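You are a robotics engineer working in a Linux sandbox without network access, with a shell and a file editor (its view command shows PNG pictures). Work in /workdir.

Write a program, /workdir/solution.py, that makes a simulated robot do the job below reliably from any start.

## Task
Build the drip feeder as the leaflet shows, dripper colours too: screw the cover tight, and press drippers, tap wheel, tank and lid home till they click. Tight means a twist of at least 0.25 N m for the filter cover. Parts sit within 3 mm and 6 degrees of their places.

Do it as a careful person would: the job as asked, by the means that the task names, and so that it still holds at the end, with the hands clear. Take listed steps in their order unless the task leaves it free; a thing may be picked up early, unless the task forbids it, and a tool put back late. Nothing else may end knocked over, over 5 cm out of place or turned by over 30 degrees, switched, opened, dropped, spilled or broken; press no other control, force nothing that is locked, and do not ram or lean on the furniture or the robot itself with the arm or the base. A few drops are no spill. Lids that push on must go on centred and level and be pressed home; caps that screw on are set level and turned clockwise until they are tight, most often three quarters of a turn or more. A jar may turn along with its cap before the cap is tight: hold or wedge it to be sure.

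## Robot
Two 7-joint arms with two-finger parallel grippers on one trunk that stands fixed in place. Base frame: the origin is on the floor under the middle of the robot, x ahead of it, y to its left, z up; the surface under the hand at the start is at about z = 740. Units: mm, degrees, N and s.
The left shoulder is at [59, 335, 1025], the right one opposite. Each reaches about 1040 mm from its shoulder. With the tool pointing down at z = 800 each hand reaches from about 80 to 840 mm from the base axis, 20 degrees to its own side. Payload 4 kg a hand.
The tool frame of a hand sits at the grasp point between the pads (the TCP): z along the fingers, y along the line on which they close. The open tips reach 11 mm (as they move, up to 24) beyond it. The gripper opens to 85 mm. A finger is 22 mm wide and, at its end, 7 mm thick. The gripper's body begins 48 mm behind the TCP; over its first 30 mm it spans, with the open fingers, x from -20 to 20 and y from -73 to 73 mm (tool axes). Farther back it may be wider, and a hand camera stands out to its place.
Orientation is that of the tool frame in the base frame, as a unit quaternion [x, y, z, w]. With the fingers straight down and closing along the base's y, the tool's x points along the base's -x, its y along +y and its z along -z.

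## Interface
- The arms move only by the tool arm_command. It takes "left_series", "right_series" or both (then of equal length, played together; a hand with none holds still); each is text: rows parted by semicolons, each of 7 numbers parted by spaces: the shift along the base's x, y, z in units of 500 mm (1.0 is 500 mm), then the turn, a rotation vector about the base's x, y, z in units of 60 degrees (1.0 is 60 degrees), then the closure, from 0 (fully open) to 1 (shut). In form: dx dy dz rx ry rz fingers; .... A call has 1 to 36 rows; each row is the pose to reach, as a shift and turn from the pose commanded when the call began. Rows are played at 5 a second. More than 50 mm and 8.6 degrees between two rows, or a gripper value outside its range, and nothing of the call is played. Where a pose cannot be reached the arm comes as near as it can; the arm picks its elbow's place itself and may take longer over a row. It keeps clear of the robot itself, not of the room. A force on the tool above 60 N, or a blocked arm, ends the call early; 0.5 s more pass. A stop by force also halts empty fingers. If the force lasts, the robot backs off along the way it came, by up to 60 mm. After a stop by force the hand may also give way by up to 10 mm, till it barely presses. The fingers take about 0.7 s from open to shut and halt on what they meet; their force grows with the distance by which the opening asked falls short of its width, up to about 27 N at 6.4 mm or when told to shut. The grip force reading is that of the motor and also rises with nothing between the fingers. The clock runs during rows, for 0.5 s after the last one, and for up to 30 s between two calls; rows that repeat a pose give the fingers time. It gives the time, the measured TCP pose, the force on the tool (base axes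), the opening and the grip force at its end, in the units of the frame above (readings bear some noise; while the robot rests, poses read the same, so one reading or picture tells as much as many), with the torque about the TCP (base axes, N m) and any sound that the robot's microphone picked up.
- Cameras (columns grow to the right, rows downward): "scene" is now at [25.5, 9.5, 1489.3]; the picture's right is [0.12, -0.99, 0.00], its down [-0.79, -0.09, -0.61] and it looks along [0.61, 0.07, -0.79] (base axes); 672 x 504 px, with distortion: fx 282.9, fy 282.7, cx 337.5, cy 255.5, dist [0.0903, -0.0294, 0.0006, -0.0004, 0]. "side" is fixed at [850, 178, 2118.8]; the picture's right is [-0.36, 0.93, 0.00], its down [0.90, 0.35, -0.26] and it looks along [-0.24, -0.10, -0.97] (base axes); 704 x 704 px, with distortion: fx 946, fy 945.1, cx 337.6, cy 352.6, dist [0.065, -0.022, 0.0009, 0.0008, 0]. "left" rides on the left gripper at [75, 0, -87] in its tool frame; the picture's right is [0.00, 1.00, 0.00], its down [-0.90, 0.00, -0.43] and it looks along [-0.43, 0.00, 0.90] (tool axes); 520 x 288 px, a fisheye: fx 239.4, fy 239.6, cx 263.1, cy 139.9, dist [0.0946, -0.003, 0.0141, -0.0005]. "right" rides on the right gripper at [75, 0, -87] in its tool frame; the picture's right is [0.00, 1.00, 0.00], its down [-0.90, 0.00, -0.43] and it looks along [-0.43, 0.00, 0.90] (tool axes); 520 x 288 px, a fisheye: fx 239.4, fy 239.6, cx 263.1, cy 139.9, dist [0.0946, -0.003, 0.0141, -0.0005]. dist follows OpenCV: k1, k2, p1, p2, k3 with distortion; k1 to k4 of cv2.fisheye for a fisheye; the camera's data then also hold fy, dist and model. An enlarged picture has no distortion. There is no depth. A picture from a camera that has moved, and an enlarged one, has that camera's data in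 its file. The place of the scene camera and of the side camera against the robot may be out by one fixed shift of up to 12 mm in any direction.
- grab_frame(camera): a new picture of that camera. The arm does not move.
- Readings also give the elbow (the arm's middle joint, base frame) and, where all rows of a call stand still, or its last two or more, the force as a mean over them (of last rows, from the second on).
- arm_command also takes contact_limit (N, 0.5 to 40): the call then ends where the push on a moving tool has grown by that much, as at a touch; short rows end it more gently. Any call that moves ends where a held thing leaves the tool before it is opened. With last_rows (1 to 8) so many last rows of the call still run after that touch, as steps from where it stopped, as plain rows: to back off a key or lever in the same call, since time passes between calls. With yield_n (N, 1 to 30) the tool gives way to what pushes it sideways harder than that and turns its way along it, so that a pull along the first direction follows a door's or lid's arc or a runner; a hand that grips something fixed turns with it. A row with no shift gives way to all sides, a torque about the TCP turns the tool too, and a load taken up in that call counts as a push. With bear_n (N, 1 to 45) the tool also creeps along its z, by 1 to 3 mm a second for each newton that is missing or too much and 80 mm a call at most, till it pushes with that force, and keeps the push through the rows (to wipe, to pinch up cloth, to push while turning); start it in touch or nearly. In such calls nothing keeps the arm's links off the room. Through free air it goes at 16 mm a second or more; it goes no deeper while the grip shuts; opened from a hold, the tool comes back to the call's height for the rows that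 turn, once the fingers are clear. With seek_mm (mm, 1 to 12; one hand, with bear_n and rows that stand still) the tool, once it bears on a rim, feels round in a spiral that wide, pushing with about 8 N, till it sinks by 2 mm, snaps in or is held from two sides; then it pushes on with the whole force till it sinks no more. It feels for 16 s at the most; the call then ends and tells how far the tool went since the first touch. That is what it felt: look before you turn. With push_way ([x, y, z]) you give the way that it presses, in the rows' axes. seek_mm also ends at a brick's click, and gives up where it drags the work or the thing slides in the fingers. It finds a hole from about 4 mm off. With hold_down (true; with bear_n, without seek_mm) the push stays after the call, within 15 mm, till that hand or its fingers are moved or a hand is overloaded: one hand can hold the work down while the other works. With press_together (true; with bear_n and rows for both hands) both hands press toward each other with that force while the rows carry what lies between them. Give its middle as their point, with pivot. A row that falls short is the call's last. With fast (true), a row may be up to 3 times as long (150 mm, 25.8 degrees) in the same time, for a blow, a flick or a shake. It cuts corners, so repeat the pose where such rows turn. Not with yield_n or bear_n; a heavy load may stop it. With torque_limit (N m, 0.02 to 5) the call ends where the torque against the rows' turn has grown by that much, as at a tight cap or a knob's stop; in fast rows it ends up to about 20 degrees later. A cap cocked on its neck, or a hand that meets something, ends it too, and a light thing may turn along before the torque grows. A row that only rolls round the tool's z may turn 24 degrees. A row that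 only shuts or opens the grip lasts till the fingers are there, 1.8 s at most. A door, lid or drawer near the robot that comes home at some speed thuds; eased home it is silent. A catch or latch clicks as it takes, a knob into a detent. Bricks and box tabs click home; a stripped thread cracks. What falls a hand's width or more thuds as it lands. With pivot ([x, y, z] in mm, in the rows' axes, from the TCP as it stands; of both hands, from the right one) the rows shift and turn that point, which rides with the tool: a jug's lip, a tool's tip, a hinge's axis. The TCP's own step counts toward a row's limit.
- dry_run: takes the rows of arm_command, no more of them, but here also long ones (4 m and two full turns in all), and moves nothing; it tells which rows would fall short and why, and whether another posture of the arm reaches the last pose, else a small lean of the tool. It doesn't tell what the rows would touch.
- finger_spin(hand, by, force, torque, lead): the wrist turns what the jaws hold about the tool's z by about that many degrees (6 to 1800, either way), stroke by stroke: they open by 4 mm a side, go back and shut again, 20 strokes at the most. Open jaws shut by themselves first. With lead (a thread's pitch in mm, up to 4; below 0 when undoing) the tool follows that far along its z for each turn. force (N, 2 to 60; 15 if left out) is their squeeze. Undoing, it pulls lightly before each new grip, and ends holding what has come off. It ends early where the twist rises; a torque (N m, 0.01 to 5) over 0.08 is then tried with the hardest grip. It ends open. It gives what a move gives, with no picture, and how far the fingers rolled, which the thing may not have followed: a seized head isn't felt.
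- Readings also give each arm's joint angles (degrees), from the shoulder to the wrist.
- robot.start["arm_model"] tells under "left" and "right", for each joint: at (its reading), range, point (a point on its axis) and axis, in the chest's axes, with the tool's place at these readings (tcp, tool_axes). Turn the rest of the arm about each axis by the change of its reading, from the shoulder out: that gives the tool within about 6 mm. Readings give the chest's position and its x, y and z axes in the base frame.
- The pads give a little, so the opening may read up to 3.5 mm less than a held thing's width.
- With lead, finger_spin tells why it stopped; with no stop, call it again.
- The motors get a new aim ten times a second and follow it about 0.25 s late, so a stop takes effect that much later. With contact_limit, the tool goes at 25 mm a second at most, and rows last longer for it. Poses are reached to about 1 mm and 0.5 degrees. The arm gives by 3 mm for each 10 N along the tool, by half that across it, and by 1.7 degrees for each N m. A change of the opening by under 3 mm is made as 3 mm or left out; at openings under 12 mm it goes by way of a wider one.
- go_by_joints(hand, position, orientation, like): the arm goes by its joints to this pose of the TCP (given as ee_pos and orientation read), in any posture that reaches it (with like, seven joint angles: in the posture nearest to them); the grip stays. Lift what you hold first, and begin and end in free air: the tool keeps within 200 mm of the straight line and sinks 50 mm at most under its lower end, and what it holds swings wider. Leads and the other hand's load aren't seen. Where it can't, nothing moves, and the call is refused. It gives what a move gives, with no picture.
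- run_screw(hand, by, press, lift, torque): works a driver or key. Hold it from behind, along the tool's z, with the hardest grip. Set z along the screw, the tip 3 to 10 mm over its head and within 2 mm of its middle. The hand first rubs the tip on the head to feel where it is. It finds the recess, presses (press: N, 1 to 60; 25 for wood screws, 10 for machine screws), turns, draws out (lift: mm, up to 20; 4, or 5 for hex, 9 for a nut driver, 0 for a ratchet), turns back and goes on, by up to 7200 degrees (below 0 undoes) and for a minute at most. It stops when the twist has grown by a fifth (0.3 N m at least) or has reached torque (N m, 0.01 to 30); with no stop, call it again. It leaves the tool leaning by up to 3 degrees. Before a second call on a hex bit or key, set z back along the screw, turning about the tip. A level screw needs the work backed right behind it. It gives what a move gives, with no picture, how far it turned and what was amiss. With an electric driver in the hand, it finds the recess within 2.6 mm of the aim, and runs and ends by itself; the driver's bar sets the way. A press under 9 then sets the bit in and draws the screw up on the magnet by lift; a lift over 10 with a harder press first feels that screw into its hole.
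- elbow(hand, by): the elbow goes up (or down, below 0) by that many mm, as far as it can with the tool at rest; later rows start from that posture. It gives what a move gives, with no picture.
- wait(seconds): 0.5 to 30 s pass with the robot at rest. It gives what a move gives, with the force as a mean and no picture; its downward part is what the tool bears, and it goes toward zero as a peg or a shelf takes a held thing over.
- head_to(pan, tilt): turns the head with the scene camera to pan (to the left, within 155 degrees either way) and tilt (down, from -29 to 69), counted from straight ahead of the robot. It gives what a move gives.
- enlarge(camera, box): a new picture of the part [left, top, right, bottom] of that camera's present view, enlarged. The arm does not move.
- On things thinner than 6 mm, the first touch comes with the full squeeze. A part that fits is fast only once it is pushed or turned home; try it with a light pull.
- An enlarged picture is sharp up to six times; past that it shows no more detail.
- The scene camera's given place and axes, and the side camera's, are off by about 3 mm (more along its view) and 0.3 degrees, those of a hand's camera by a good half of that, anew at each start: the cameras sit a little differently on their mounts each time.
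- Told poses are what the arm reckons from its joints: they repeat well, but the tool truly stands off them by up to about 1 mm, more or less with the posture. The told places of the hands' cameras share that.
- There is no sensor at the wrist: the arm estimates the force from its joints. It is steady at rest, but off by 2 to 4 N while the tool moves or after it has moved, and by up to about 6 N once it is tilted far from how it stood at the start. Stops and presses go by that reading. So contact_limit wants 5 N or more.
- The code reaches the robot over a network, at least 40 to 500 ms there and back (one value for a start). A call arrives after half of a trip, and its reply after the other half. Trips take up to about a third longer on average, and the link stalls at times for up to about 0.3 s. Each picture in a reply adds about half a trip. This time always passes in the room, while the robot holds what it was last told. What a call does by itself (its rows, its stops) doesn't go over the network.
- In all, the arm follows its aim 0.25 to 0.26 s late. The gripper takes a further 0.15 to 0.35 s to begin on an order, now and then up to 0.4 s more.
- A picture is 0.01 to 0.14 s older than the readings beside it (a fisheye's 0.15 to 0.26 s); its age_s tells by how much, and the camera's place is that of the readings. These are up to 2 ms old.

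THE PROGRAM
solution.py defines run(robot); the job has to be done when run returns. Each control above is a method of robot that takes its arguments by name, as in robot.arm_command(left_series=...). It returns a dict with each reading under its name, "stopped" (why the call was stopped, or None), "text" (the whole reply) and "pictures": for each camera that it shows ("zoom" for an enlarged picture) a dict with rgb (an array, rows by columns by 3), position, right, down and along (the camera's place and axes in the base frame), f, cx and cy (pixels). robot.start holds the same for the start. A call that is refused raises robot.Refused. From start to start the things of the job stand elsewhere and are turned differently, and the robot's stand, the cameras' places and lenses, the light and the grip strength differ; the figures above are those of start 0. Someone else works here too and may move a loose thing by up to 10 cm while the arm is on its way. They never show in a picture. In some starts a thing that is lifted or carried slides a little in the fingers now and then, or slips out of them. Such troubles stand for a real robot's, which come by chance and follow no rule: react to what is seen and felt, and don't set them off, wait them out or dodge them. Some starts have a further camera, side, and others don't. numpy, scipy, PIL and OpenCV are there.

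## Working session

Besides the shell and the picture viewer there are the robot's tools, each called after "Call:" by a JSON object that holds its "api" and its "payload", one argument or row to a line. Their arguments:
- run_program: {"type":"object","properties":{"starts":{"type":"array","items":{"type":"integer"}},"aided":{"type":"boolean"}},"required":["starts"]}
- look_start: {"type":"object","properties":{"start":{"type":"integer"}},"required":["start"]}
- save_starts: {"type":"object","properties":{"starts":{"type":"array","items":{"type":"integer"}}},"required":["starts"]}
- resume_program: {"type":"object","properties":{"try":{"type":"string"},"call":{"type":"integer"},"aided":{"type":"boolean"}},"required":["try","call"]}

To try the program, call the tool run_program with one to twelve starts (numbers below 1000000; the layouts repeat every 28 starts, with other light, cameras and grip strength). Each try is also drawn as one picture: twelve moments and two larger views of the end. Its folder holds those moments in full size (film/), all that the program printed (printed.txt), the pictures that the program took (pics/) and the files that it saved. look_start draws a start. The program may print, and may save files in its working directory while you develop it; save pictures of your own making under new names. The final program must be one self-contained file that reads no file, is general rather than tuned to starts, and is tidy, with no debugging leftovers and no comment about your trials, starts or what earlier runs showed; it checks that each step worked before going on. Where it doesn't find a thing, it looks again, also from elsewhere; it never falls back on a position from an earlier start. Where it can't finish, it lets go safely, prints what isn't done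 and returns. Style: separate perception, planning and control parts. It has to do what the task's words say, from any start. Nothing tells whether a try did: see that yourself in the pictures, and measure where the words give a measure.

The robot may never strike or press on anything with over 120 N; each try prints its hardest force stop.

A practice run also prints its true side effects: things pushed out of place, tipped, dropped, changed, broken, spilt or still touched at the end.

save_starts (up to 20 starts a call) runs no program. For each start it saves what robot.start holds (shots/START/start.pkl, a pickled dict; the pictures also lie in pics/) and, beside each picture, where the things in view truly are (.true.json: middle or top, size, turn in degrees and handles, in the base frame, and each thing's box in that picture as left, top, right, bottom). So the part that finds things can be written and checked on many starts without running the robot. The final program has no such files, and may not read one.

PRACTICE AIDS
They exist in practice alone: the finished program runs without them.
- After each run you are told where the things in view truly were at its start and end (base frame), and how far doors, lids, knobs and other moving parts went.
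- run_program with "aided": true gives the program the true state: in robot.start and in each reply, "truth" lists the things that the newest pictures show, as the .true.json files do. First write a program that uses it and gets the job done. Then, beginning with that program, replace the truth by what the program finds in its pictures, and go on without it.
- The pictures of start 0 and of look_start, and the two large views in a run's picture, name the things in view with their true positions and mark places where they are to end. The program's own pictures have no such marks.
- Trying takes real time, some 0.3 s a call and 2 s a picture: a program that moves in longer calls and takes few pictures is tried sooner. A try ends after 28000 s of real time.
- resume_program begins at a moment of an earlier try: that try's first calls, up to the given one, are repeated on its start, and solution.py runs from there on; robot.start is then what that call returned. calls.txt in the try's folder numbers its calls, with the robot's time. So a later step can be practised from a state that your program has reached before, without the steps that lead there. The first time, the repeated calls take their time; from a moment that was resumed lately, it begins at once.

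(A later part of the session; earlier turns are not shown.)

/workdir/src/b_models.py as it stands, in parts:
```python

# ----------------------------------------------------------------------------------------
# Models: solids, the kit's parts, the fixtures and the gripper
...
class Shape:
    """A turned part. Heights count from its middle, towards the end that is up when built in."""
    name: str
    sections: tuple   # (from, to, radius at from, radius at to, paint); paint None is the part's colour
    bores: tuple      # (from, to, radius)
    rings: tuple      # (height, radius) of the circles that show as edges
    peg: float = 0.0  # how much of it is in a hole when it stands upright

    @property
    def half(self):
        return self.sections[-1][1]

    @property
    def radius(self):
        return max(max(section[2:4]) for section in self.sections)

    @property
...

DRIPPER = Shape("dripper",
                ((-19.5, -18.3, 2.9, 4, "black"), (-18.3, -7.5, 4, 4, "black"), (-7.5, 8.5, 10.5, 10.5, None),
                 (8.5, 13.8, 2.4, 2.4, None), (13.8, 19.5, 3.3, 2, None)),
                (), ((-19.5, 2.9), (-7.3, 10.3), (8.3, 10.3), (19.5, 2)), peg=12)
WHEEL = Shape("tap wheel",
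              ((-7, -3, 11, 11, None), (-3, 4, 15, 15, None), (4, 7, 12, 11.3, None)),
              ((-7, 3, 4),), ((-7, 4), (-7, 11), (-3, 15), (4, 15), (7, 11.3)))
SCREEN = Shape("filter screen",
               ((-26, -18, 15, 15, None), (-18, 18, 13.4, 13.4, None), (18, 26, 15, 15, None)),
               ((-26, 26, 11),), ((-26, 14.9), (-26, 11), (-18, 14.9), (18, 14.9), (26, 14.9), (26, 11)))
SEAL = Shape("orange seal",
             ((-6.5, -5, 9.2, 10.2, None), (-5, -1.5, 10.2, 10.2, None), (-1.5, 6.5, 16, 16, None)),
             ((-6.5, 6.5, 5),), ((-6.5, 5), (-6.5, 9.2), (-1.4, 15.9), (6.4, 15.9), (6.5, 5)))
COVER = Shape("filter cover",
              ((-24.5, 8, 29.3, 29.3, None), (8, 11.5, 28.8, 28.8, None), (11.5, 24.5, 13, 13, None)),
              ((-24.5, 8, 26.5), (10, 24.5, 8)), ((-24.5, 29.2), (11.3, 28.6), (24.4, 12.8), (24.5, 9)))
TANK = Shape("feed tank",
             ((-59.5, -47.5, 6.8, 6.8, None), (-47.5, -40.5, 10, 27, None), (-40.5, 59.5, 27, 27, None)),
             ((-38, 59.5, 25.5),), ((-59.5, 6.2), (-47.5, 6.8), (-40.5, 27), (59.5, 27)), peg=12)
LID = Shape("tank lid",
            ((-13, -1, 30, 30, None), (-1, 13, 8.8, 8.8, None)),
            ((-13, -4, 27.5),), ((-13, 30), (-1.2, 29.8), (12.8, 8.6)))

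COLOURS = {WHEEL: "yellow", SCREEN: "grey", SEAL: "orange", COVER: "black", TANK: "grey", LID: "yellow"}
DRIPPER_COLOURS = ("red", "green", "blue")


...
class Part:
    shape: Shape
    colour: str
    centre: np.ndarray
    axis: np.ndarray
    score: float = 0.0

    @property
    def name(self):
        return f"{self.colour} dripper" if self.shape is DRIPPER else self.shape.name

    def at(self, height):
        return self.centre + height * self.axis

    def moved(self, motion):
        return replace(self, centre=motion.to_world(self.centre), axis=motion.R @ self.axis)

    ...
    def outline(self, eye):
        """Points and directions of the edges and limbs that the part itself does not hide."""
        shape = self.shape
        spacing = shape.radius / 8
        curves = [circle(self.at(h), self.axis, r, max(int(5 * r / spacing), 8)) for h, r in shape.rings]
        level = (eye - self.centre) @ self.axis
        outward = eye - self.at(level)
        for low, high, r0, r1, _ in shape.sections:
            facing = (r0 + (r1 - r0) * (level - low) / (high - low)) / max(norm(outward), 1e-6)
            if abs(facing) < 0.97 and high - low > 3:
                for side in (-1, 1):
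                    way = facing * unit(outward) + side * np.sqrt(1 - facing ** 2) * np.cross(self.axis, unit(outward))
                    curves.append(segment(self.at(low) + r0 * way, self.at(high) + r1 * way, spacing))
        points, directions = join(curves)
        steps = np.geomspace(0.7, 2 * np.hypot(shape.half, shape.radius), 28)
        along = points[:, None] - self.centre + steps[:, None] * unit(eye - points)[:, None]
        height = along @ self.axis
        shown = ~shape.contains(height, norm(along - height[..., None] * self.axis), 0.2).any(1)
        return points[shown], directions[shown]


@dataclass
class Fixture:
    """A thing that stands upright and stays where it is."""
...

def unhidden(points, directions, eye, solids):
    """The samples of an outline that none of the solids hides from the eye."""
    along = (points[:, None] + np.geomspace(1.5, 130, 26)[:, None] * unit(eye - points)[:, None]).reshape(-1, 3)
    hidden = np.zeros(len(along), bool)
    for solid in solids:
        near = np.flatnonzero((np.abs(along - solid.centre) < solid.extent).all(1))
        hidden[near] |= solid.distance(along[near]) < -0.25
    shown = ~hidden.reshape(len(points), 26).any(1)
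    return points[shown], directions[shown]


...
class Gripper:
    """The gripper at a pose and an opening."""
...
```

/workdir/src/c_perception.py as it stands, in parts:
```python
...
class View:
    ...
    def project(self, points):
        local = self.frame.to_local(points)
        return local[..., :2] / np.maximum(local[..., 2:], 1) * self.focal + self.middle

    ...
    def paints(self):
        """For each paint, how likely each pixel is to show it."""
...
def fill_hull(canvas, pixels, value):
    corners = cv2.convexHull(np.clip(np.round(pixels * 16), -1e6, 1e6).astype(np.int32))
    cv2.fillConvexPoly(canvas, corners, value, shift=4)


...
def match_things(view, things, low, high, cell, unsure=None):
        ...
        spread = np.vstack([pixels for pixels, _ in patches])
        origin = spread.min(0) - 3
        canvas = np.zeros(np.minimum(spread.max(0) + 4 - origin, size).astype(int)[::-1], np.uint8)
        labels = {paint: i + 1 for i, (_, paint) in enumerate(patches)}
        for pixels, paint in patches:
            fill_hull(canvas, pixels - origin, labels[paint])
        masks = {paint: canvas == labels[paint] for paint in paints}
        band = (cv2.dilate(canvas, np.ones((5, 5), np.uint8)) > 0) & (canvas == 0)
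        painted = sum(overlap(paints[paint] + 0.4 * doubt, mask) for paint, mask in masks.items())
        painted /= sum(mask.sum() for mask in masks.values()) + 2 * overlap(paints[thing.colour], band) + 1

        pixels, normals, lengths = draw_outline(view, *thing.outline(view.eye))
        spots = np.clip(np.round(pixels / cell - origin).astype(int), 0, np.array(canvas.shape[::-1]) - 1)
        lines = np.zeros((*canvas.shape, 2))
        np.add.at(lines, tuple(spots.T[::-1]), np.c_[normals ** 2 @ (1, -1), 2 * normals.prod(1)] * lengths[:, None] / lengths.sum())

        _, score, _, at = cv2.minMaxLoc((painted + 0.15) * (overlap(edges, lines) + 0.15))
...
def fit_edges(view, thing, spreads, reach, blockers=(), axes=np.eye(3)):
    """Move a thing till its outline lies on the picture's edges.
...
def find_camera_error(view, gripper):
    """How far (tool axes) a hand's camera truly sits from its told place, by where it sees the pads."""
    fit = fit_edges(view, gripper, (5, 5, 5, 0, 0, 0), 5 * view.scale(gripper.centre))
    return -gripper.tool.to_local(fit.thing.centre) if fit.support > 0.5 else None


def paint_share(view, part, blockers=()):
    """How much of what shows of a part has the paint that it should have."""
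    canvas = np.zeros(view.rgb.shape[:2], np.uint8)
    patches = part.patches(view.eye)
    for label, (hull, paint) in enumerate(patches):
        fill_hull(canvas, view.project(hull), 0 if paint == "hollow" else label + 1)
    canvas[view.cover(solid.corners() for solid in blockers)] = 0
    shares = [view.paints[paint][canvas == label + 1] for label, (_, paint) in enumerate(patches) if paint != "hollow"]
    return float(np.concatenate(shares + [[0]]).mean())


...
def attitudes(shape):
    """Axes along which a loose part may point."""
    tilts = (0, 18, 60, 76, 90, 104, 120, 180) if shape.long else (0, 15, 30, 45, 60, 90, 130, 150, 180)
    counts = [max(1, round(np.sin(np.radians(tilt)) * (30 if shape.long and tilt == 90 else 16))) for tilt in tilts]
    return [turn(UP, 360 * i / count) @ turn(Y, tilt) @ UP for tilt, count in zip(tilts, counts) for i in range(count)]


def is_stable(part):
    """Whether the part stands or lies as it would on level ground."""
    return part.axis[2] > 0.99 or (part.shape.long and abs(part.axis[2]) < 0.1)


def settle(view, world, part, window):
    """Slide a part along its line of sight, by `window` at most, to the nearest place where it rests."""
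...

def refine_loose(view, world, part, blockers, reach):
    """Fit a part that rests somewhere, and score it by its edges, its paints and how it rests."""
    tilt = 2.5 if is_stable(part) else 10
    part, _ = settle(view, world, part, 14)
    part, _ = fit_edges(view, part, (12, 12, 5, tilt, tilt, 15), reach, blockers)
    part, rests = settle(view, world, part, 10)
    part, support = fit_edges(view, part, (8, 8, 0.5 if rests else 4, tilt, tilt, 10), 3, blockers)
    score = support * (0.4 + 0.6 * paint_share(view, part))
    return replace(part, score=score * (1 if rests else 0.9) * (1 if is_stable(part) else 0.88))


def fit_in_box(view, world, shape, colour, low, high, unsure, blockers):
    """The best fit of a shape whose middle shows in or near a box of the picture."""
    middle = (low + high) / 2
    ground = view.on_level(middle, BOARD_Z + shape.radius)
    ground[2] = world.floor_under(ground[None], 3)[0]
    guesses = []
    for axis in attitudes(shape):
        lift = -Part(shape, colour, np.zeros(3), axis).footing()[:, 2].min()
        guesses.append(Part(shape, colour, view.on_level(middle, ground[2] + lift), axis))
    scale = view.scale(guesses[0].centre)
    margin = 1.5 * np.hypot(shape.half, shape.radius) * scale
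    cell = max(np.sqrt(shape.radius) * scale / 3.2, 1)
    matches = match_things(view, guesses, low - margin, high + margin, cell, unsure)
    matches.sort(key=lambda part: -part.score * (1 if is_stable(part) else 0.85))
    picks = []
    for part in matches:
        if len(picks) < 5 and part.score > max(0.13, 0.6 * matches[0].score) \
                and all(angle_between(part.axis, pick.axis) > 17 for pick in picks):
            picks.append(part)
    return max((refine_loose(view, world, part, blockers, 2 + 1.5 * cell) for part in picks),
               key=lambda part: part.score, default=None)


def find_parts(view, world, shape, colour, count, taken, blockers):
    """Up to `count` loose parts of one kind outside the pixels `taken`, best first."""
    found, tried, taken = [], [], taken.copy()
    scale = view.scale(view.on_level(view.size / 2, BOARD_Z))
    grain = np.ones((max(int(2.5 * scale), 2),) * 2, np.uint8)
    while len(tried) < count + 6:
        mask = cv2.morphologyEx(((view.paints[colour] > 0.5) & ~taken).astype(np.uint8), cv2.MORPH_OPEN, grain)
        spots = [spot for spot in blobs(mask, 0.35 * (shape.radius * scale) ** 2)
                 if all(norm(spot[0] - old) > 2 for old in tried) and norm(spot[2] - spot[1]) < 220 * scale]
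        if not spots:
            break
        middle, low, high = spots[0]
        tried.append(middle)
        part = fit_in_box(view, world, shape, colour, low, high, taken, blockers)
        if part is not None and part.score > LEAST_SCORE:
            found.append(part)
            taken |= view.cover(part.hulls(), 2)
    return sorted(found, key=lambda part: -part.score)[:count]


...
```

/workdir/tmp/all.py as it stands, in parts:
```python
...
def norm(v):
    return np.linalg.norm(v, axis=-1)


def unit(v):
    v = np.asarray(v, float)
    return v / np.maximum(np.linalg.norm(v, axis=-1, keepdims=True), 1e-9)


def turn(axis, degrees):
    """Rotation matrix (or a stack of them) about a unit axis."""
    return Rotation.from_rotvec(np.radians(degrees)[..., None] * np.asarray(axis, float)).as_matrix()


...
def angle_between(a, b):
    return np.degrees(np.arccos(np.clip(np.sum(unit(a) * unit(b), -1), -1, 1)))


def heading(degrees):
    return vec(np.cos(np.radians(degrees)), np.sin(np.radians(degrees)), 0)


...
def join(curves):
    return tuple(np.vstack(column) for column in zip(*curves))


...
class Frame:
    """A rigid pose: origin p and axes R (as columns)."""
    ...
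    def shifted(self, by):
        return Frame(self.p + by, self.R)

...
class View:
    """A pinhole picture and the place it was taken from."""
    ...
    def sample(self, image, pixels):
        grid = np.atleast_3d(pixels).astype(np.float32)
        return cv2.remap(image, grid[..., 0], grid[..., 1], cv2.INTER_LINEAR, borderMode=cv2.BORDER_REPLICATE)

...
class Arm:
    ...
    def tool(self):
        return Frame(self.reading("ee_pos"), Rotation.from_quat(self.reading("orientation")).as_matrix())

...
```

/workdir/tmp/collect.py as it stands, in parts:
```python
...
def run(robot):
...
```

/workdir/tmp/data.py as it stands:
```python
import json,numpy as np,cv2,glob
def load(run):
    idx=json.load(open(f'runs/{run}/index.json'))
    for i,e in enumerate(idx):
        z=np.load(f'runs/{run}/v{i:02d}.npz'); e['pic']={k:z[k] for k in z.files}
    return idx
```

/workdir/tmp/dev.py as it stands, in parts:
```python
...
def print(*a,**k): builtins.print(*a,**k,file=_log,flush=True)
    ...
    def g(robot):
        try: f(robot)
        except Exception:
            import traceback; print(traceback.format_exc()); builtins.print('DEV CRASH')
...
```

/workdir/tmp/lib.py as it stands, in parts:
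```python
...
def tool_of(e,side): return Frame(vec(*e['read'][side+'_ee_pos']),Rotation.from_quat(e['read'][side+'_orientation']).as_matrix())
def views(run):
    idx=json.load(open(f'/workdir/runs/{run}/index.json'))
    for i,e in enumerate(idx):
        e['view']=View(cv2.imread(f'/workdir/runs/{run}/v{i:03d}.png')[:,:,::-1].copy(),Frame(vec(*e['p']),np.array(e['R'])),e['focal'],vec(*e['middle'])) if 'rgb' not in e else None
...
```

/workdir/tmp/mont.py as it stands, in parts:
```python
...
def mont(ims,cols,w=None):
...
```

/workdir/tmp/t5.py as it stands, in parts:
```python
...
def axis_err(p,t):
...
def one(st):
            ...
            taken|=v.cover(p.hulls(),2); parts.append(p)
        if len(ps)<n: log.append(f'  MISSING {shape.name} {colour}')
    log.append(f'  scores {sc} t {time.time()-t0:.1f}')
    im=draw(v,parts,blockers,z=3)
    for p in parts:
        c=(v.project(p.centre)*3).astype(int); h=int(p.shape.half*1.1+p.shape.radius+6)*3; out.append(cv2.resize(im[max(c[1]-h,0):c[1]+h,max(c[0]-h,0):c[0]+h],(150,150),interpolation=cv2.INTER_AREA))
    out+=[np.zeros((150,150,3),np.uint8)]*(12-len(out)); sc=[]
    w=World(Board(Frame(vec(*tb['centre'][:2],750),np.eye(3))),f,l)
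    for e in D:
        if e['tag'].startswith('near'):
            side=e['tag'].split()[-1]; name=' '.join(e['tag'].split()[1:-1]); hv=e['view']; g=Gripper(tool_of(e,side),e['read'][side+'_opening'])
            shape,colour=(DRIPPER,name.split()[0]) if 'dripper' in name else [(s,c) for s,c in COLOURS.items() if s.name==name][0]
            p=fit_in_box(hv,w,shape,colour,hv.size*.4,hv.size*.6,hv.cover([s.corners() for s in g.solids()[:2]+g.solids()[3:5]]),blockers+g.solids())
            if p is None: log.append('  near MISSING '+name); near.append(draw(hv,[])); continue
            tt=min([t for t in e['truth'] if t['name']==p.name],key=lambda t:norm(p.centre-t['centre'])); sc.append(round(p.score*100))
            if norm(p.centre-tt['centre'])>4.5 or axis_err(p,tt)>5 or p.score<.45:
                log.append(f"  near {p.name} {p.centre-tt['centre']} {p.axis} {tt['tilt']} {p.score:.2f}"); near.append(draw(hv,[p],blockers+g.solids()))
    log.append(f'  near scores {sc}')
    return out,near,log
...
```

View /workdir/tmp/m1.png

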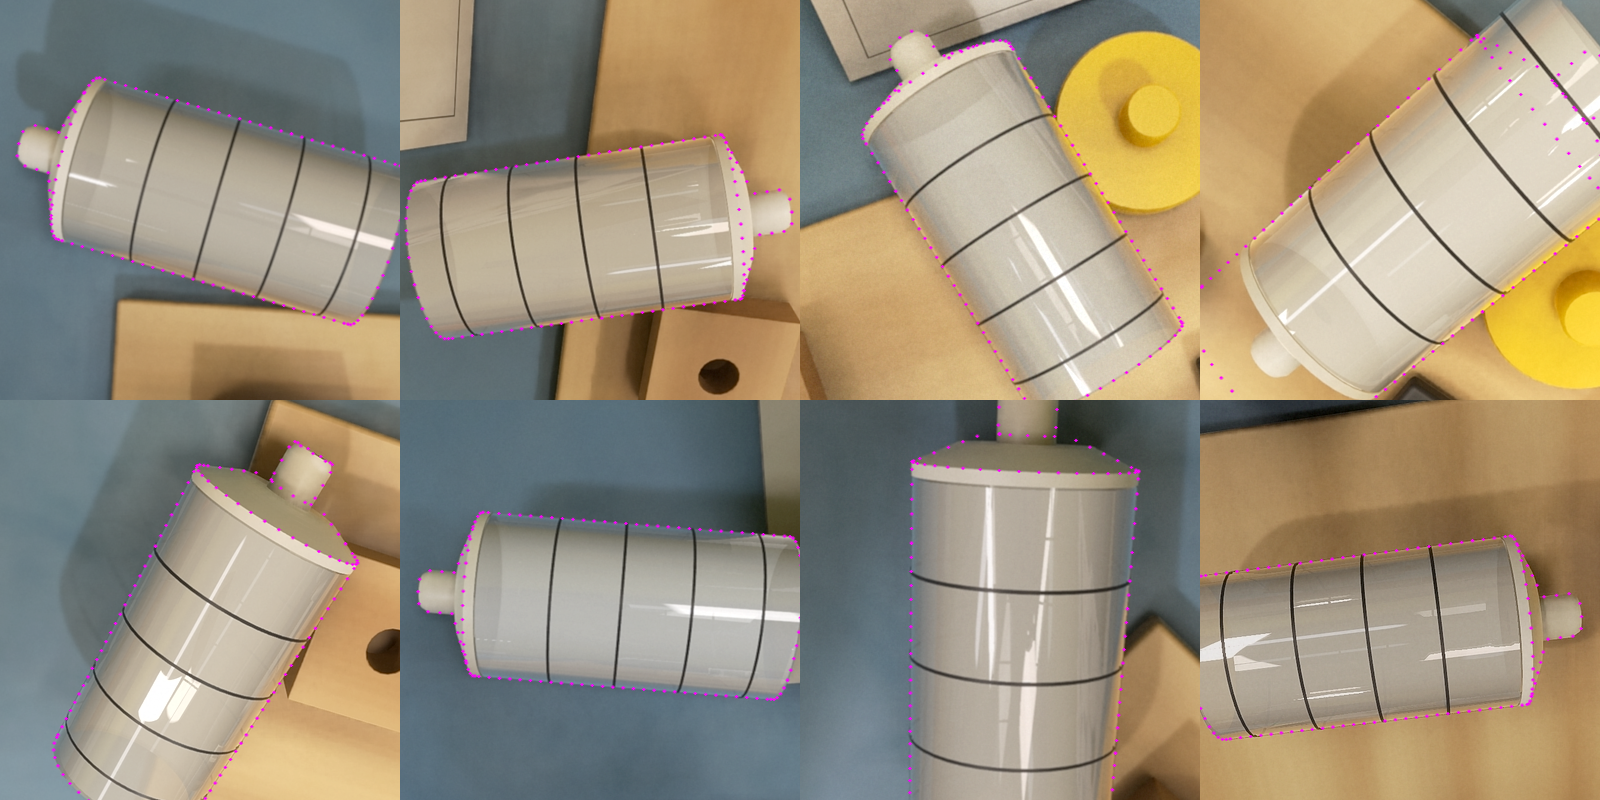

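```bash
cd /workdir && python3 - <<'E'
s=open('src/b_models.py').read()
i=s.index('DRIPPER = Shape'); j=s.index('COLOURS = {')
s=s[:i]+'''DRIPPER = Shape("dripper",
                ((-19.5, -18.3, 2.9, 4, "black"), (-18.3, -7.7, 4, 4, "black"), (-7.7, 8, 10.5, 10.5, None),
                 (8, 13.8, 2.4, 2.4, None), (13.8, 19.5, 3.25, 2, None)),
                (), ((-19.6, 2.85), (-7.5, 10.15), (7.7, 10.05), (19.4, 2)), peg=11.8)
WHEEL = Shape("tap wheel",
              ((-7, -3.2, 11.3, 11.3, None), (-3.2, 3.7, 15, 15, None), (3.7, 7, 12, 11.3, None)),
              ((-7, 3, 4),), ((-7, 4), (-6.8, 11.3), (-3.2, 15), (3.7, 15), (6.8, 11.3)))
SCREEN = Shape("filter screen",
               ((-26, -18, 15, 15, None), (-18, 18, 13.5, 13.5, None), (18, 26, 15, 15, None)),
               ((-26, 26, 11),), ((-25.9, 14.9), (-26, 11), (-18, 14.9), (18, 14.9), (25.9, 14.9), (26, 11)))
SEAL = Shape("orange seal",
             ((-6.5, -5, 9.4, 10.2, None), (-5, -1.4, 10.2, 10.2, None), (-1.4, 6.5, 16, 16, None)),
             ((-6.5, 6.5, 5),), ((-6.5, 5), (-6.4, 9.4), (-1.3, 15.9), (6.45, 15.9), (6.5, 5)))
COVER = Shape("filter cover",
              ((-24.5, 8, 29.35, 29.35, None), (8, 10.7, 28.8, 28.8, None), (10.7, 24.5, 13, 13, None)),
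              ((-24.5, 8, 26.5), (10, 24.5, 8)), ((-24.4, 29.25), (10.55, 28.65), (24.3, 12.7), (24.6, 9)))
TANK = Shape("feed tank",
             ((-59.5, -47.5, 6.9, 6.9, None), (-47.5, -40.5, 10, 27, None), (-40.5, 59.5, 27, 27, None)),
             ((-38, 59.5, 25.5),),
             ((-59.4, 5.5), (-47.5, 6.9), (-40.4, 27), (-36.5, 27), (59.5, 27),
              *((mark + side, 27) for mark in (-15.5, 4.5, 24.5, 44.5) for side in (-0.45, 0.45))), peg=12)
LID = Shape("tank lid",
            ((-13, -1, 30, 30, None), (-1, 13, 8.8, 8.8, None)),
            ((-13, -4, 27.5),), ((-13.1, 29.95), (-1, 29.75), (-0.9, 8.9), (12.8, 8.45)))

'''+s[j:]
open('src/b_models.py','w').write(s)
s=open('src/c_perception.py').read()
i=s.index('def paint_share'); j=s.index('# ------',i)
s=s[:i]+'''def paint_share(view, part, unsure):
    """How much of a part's picture has the paint that it should have; unsure pixels count little."""
    patches = [(view.project(hull), paint) for hull, paint in part.patches(view.eye)]
    spread = np.vstack([pixels for pixels, _ in patches])
    low, high = np.clip([spread.min(0), spread.max(0) + 2], 0, view.size).astype(int)
    canvas, window = np.zeros((high - low)[::-1] + 1, np.uint8), np.s_[low[1]:high[1], low[0]:high[0]]
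    for label, (pixels, _) in enumerate(patches):
        fill_hull(canvas, pixels - low, label + 1)
    shares = [np.where(unsure[window], 0.2, view.paints[paint][window])[canvas[:-1, :-1] == label + 1]
              for label, (_, paint) in enumerate(patches) if paint != "hollow"]
    return float(np.concatenate(shares + [[0]]).mean())


'''+s[j:]
s=s.replace("counts = [max(1, round(np.sin(np.radians(tilt)) * (30 if shape.long and tilt == 90 else 16))) for tilt in tilts]",
 "counts = [1 if tilt % 180 == 0 else 30 if shape.long and tilt == 90 else 16 if 40 < tilt < 125 else 8\n              for tilt in tilts]")
i=s.index('def refine_loose'); j=s.index('def fit_in_box')
s=s[:i]+'''def refine_loose(view, world, part, unsure, blockers, reach):
    """Fit a part that rests somewhere; gives the evidence for it, and the part scored by edges and paints."""
    tilt = 2.5 if is_stable(part) else 10
    part, _ = settle(view, world, part, 22)
    part = fit_edges(view, part, (12, 12, 5, tilt, tilt, 15), reach, blockers).thing
    part, rests = settle(view, world, part, 10)
    fit = fit_edges(view, part, (8, 8, 0.5 if rests else 4, tilt, tilt, 10), reach / 2 + 1, blockers)
    paint = paint_share(view, fit.thing, unsure)
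    usual = (1 if rests else 0.85) * (1 if is_stable(fit.thing) else 0.85 if fit.thing.axis[2] > -0.5 else 0.75)
    return fit.hit * fit.support * (0.5 + paint) * usual, replace(fit.thing, score=fit.support * np.sqrt(paint))


'''+s[j:]
s=s.replace('''        if len(picks) < 5 and part.score > max(0.13, 0.6 * matches[0].score) \\
                and all(angle_between(part.axis, pick.axis) > 17 for pick in picks):
            picks.append(part)
    return max((refine_loose(view, world, part, blockers, 2 + 1.5 * cell) for part in picks),
               key=lambda part: part.score, default=None)''','''        spacing = 13 if len(picks) < 4 else 40
        if len(picks) < 7 and part.score > max(0.13, 0.55 * matches[0].score) \\
                and all(angle_between(part.axis, pick.axis) > spacing for pick in picks):
            picks.append(part)
    fits = [refine_loose(view, world, part, unsure, blockers, 2 + 1.5 * cell) for part in picks]
    return max(fits, key=lambda fit: fit[0], default=(0, None))[1]''')
s=s.replace("paints[paint] + 0.4 * doubt","paints[paint] + 0.2 * doubt")
open('src/c_perception.py','w').write(s)
s=open('tmp/t5.py').read()
s=s.replace('''    for e in D:
        if e['tag'].startswith('near'):''','''    cal={e['tag'].split()[-1]:find_camera_error(e['view'],Gripper(tool_of(e,e['tag'].split()[-1]),e['read'][e['tag'].split()[-1]+'_opening'])) for e in D if e['tag'].startswith('fingers')}
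    for e in D:
        if e['tag'].startswith('near'):''').replace("            shape,colour=(DRIPPER,name","            hv.frame=hv.frame.shifted(g.tool.R@cal[side]); shape,colour=(DRIPPER,name").replace(">4.5 or axis_err(p,tt)>5 or p.score<.45",">3 or axis_err(p,tt)>5 or p.score<.3")
open('tmp/t5.py','w').write(s)
E
export OMP_NUM_THREADS=1 OPENBLAS_NUM_THREADS=1; python3 tmp/t9.py | grep -A1 -E "^(feed tank|tank lid)"; time python3 tmp/t5.py | grep -v "^== " 
```

```text
feed tank support [50, 50, 50, 24, 36, 45, 48, 55]
  rings [(-59.4, 5.5, 0, 0), (-47.55, 7.18, 22, 95), (-40.54, 27.0, 164, 87), (-36.78, 26.97, 160, 82), (59.36, 26.95, 144, 86), (-15.71, 26.91, 160, 91), (-14.9, 26.94, 160, 91), (4.47, 27.01, 160, 65), (5.3, 26.94, 160, 91), (24.14, 27.0, 160, 33), (25.14, 27.02, 160, 55), (44.06, 27.05, 161, 34), (45.15, 27.06, 161, 36)]
--
tank lid support [81, 73, 86, 60, 77, 85, 78, 80]
  rings [(-13.33, 29.86, 79, 91), (-0.72, 29.68, 312, 97), (-1.22, 8.93, 45, 97), (12.96, 8.35, 88, 100)]
  MISSING feed tank grey
  scores [83, 67, 86, 85, 81, 69, 89, 79, 88, 62, 83] t 17.5
  near feed tank [-0.54 -3.18  0.36] [-0.22 -0.97  0.  ] 90 0.51
  near scores [84, 87, 86, 84, 56, 57, 75, 70, 51, 75]
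  MISSING feed tank grey
  scores [86, 79, 78, 69, 76, 74, 92, 72, 90, 73, 68] t 17.7
  near tap wheel [1.16 1.42 3.11] [ 0.02 -0.33  0.94] 0 0.60
  near feed tank [10.47  0.94 -0.88] [-0.96 -0.29  0.  ] 91 0.49
  near scores [51, 79, 76, 73, 60, 61, 81, 59, 49, 73]
  feed tank [-15.48 -38.88  17.46] [-0.77 -0.3   0.57] 90 0.38
  scores [81, 80, 89, 84, 83, 72, 82, 59, 85, 69, 38, 80] t 15.0
  near scores [78, 89, 83, 84, 87, 59, 61, 60, 46, 67]
  MISSING feed tank grey
  filter screen [ -16.9 -459.7    9.9] [ 0.04  0.99 -0.13] 0 0.30
  scores [81, 72, 85, 83, 69, 66, 89, 73, 88, 61, 30] t 16.4
  near feed tank [11.11 -0.78 -0.98] [-0.98  0.2   0.02] 90 0.43
  near scores [74, 89, 63, 75, 53, 66, 64, 47, 43, 50]
  MISSING feed tank grey
  scores [81, 78, 85, 80, 87, 80, 91, 74, 81, 64, 80] t 15.1
  near feed tank [-9.66  4.14  0.01] [ 0.98 -0.19 -0.  ] 91 0.55
  near scores [87, 78, 92, 91, 56, 55, 76, 62, 55, 77]
  orange seal [-4.97 -0.47  5.34] [0.26 0.01 0.97] 15 0.67
  MISSING feed tank grey
  filter screen [-5.09 -0.8   2.73] [0.11 0.02 0.99] 0 0.63
  scores [82, 73, 80, 72, 74, 73, 88, 74, 67, 62, 63] t 15.8
  near tap wheel [1.27 0.79 2.67] [-0.2   0.2   0.96] 0 0.61
  near scores [88, 73, 78, 89, 61, 65, 77, 60, 50, 51]
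  scores [78, 69, 79, 73, 78, 61, 87, 75, 63, 65, 74, 86] t 16.8
  near blue dripper [ 2.63 -1.45  2.93] [ 0.1  -0.17  0.98] 0 0.59
  near tap wheel [ 0.14 -1.74  0.62] [0.07 0.08 0.99] 0 0.56
  near feed tank [-7.66 -8.73  1.45] [ 0.75  0.64 -0.13] 83 0.53
  near scores [88, 59, 77, 71, 85, 56, 57, 54, 53, 71]
  MISSING filter screen grey
  scores [80, 74, 89, 79, 81, 75, 87, 70, 59, 67, 82] t 14.6
  near feed tank [-4.23  2.07  2.09] [-1.    0.03  0.07] 90 0.46
  near scores [48, 62, 77, 86, 77, 52, 93, 75, 46, 72]
real	1m25.727s
user	2m48.762s
sys	0m0.798s
```

```bash
cd /workdir && cat > tmp/t10.py <<'E'
from lib import *
import pickle
from scipy.signal import find_peaks
P=pickle.load(open('tmp/near.pkl','rb'))
for rgb,p,R,fo,mi,c,a,col,tp,tR,op,s,st in P['feed tank']:
    v=View(rgb,Frame(p,R),fo,mi); u=unit(v.eye-c-((v.eye-c)@a)*a); h=np.arange(-45,60,.1)
    g=v.sample(v.smooth,v.project(c+h[:,None]*a+27*u)[None])[0].sum(1); k,pr=find_peaks(-g,prominence=120,width=1); print(h[k],pr['widths']*.1)
rs=[]
for rgb,p,R,fo,mi,c,a,col,tp,tR,op,s,st in P['tap wheel']:
    if a[2]<.99: continue
    v=View(rgb,Frame(p,R),fo,mi); th,r=np.meshgrid(np.radians(np.arange(0,360,.5)),np.arange(18,9,-.05))
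    rs.append(v.sample(v.rgb,v.project(c+np.stack([r*np.cos(th),r*np.sin(th),0*r+3.7],-1)))[:,:,::-1])
ims=[mont(rs[:4],2)]
for st in (0,8,21):
    v=[e for e in views(f'010_start{st}') if e['tag']=='survey'][0]['view']; P_=v.paints
    im=np.dstack([P_['cloth'],P_['white'],P_['black']])*255; ims.append(np.hstack([v.rgb[380:800,250:970,::-1],im.astype(np.uint8)[380:800,250:970]]))
cv2.imwrite('tmp/m1.png',np.vstack(ims))
E
python3 tmp/t10.py
```

```text
[-15.    6.2  27.2  48.2] [1.36 1.01 1.04 0.94]
[-14.9   6.3  27.3  48.4] [0.97 0.98 0.95 0.96]
[-37.  -15.    6.   27.1  48.2] [0.99 1.05 1.02 1.04 1.  ]
[-26.9  -5.9  15.2] [0.91 0.91 0.92]
[-14.9   6.3   8.2  27.4  48.5] [1.09 0.86 0.8  0.98 1.05]
[-37.1 -14.9   6.2  27.4  48.5] [0.84 1.07 1.02 1.   0.97]
[-14.7   6.3  27.2  48.2] [0.95 0.95 0.95 0.98]
[-37.1 -14.7   6.3  27.6  48.8] [0.68 1.13 0.99 1.   0.97]
```

View /workdir/tmp/m1.png

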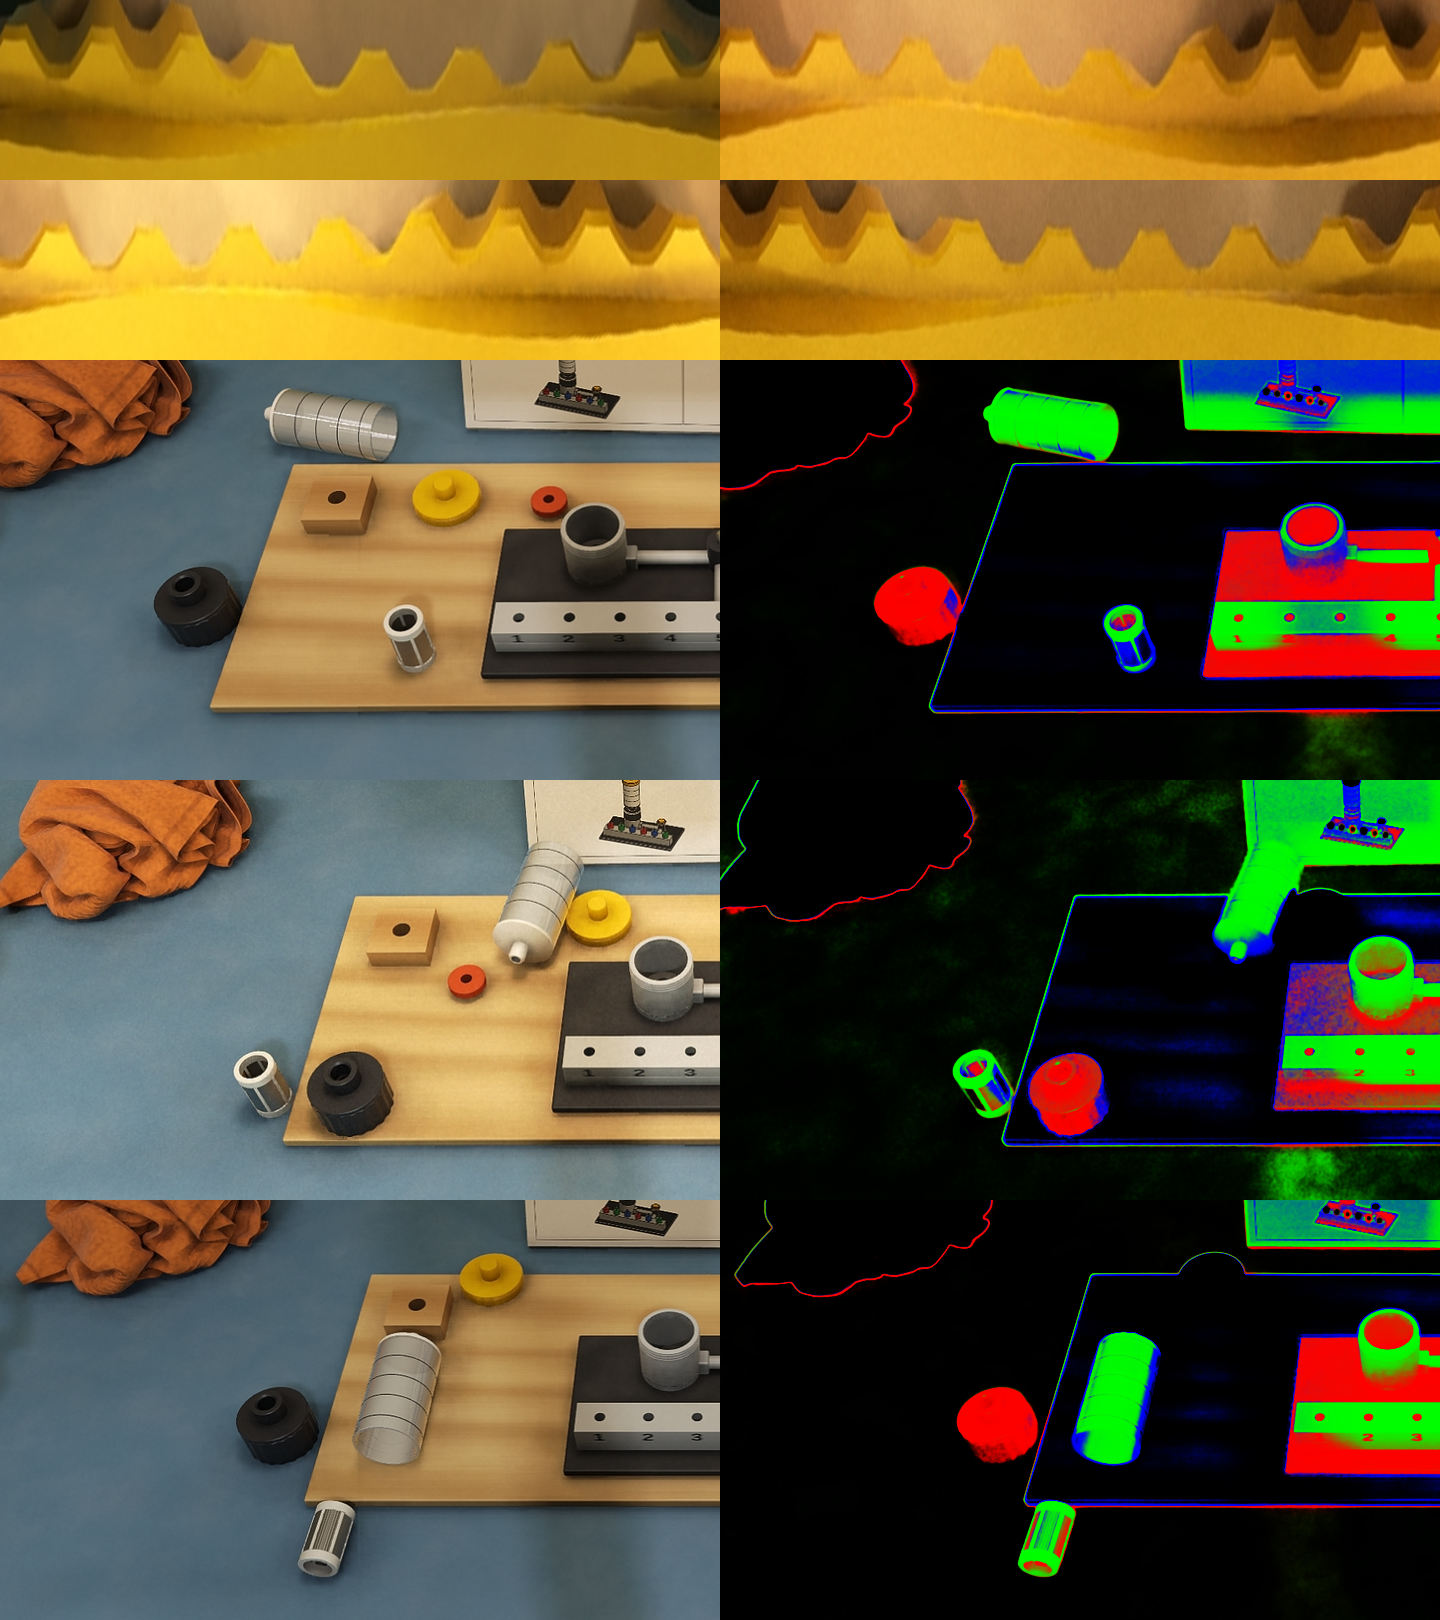

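```bash
cd /workdir && python3 - <<'E'
s=open('src/b_models.py').read()
s=s.replace("(-36.5, 27), (59.5, 27)","(-37, 27), (59.5, 27)").replace("(-15.5, 4.5, 24.5, 44.5) for side in (-0.45, 0.45)","(-14.9, 6.2, 27.3, 48.4) for side in (-0.5, 0.5)")
s=s.replace('''              ((-7, -3.2, 11.3, 11.3, None), (-3.2, 3.7, 15, 15, None), (3.7, 7, 12, 11.3, None)),
              ((-7, 3, 4),), ((-7, 4), (-6.8, 11.3), (-3.2, 15), (3.7, 15), (6.8, 11.3)))''','''              ((-7, -3.2, 11.3, 11.3, None), (-3.2, 3.7, 16, 16, None), (3.7, 7, 12, 11.3, None)),
              ((-7, 3, 4),), ((-7, 4), (-6.8, 11.3), (-3.2, 15.95), (3.7, 15.95), (6.8, 11.3)), lobes=8)''')
s=s.replace('''    peg: float = 0.0  # how much of it is in a hole when it stands upright
''','''    peg: float = 0.0  # how much of it is in a hole when it stands upright
    lobes: int = 0    # how many lobes its widest section has
''')
s=s.replace('''    axis: np.ndarray
    score: float = 0.0
''','''    axis: np.ndarray
    spoke: np.ndarray = field(default_factory=lambda: heading(10))   # towards one of its lobes
    score: float = 0.0
''')
s=s.replace("axis=motion.R @ self.axis)","axis=motion.R @ self.axis,\n                       spoke=motion.R @ self.spoke)")
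s=s.replace("max(int(5 * r / spacing), 8)","max(int(7 * r / spacing), 8)")
s=s.replace('''        return points[shown], directions[shown]


@dataclass
class Fixture''','''        points, stretches = points[shown], stretches[shown]
        if shape.lobes:
            return self.lobed(points), 10 * (self.lobed(points + stretches / 10) - self.lobed(points))
        return points, stretches

    def lobed(self, points):
        """Points of the widest section, moved in to the hollows between its lobes."""
        radial = points - self.at(((points - self.centre) @ self.axis)[:, None])
        across = np.cross(self.axis, self.spoke)
        angle = np.arctan2(radial @ across, radial @ np.cross(across, self.axis))
        depth = np.clip(1 - 1.35 * np.cos(self.shape.lobes * angle), 0, 2) * (norm(radial) > self.shape.radius - 1)
        return points - depth[:, None] * unit(radial)

    def spins(self):
        """The part as it is and, if it has lobes, turned by shares of a lobe."""
        turns = np.arange(3) * 120 / self.shape.lobes if self.shape.lobes else [0.0]
        return [replace(self, spoke=turn(self.axis, degrees) @ self.spoke) for degrees in turns]


@dataclass
class Fixture''')
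s=s.replace("points, directions = join(curves)","points, stretches = join(curves)").replace("Points and directions of the edges","Samples of the edges")
s=s.replace("def unhidden(points, directions,","def unhidden(points, stretches,").replace("return points[shown], directions[shown]","return points[shown], stretches[shown]")
open('src/b_models.py','w').write(s)
s=open('src/c_perception.py').read()
s=s.replace('''    part = fit_edges(view, part, (12, 12, 5, tilt, tilt, 15), reach, blockers).thing
''','''    part = max((fit_edges(view, spun, (12, 12, 5, tilt, tilt, 15), reach, blockers) for spun in part.spins()),
               key=lambda fit: fit.hit).thing
''')
s=s.replace("grain = np.ones((max(int(2.5 * scale), 2),) * 2, np.uint8)","grain = np.ones((int(4 * scale) + 1,) * 2, np.uint8)")
open('src/c_perception.py','w').write(s)
E
export OMP_NUM_THREADS=1 OPENBLAS_NUM_THREADS=1; time python3 tmp/t5.py | grep -v "^== "; python3 -c "
import cProfile,pstats,sys; sys.path.insert(0,'tmp'); sys.argv=['x']; import t5
cProfile.run('t5.one(0)','/tmp/p'); pstats.Stats('/tmp/p').sort_stats('cumtime').print_stats(22)" | tail -26 | cut -c1-130
```

```text
  scores [83, 67, 86, 85, 82, 69, 89, 75, 87, 62, 75, 84] t 13.2
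  near scores [84, 87, 85, 83, 80, 55, 76, 72, 92, 77]
  MISSING feed tank grey
  scores [86, 79, 78, 69, 78, 74, 93, 75, 90, 73, 68] t 18.1
  near scores [52, 80, 76, 74, 80, 57, 81, 60, 86, 75]
  MISSING feed tank grey
  scores [81, 80, 88, 82, 84, 72, 83, 58, 85, 69, 79] t 9.6
  near orange seal [1.12 0.46 2.03] [-0.08  0.06  0.99] 0 0.84
  near scores [78, 89, 82, 82, 84, 71, 63, 59, 88, 66]
  MISSING feed tank grey
  scores [80, 72, 85, 83, 69, 66, 88, 77, 88, 61, 81] t 12.6
  near scores [76, 89, 64, 75, 79, 67, 66, 47, 83, 53]
  filter cover [-4.8  -1.49  4.27] [-0.12 -0.07  0.99] 0 0.62
  scores [81, 77, 85, 80, 87, 80, 91, 76, 81, 62, 82, 81] t 12.7
  near scores [87, 77, 92, 90, 84, 55, 77, 66, 84, 79]
  orange seal [-4.45 -0.44  4.83] [0.26 0.01 0.97] 15 0.68
  scores [82, 73, 81, 72, 74, 73, 89, 75, 68, 62, 84, 85] t 13.2
  near scores [87, 73, 77, 89, 78, 65, 78, 61, 88, 51]
  scores [78, 70, 80, 73, 76, 63, 87, 72, 63, 66, 76, 85] t 9.5
  near scores [88, 48, 78, 73, 85, 74, 57, 56, 87, 74]
  scores [80, 75, 90, 79, 81, 75, 87, 76, 60, 66, 86, 84] t 8.3
  near scores [50, 62, 78, 86, 79, 76, 92, 74, 87, 72]

   ncalls  tottime  percall  cumtime  percall filename:lineno(function)
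        1    0.000    0.000   16.322   16.322 {built-in method builtins.exec}
        1    0.004    0.004   16.322   16.322 <string>:1(<module>)
        1    0.003    0.003   16.318   16.318 /workdir/tmp/t5.py:9(one)
       34    0.010    0.000   15.262    0.449 /workdir/tmp/all.py:853(fit_in_box)
        9    0.013    0.001   10.696    1.188 /workdir/tmp/all.py:877(find_parts)
       40    0.247    0.006   10.252    0.256 /workdir/tmp/all.py:654(match_things)
     4166    0.945    0.000    5.526    0.001 /workdir/tmp/all.py:282(outline)
      212    0.002    0.000    4.830    0.023 /workdir/tmp/all.py:840(refine_loose)
      463    0.228    0.000    4.554    0.010 /workdir/tmp/all.py:716(fit_edges)
    11278    0.008    0.000    3.528    0.000 /workdir/tmp/all.py:665(overlap)
    11278    3.509    0.000    3.509    0.000 {matchTemplate}
    33793    0.556    0.000    2.753    0.000 /workdir/tmp/all.py:59(circle)
131083/74727    0.028    0.000    2.446    0.000 {built-in method builtins.max}
      452    0.001    0.000    2.408    0.005 /workdir/tmp/all.py:844(<genexpr>)
    33793    0.068    0.000    2.179    0.000 /workdir/tmp/all.py:47(basis)
   265488    2.168    0.000    2.168    0.000 {method 'reduce' of 'numpy.ufunc' objects}
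     1006    0.542    0.001    1.348    0.001 /workdir/tmp/all.py:410(unhidden)
     2778    0.286    0.000    1.335    0.000 /workdir/tmp/all.py:607(edge_offsets)


real	1m10.732s
user	2m12.389s
sys	0m0.662s
```

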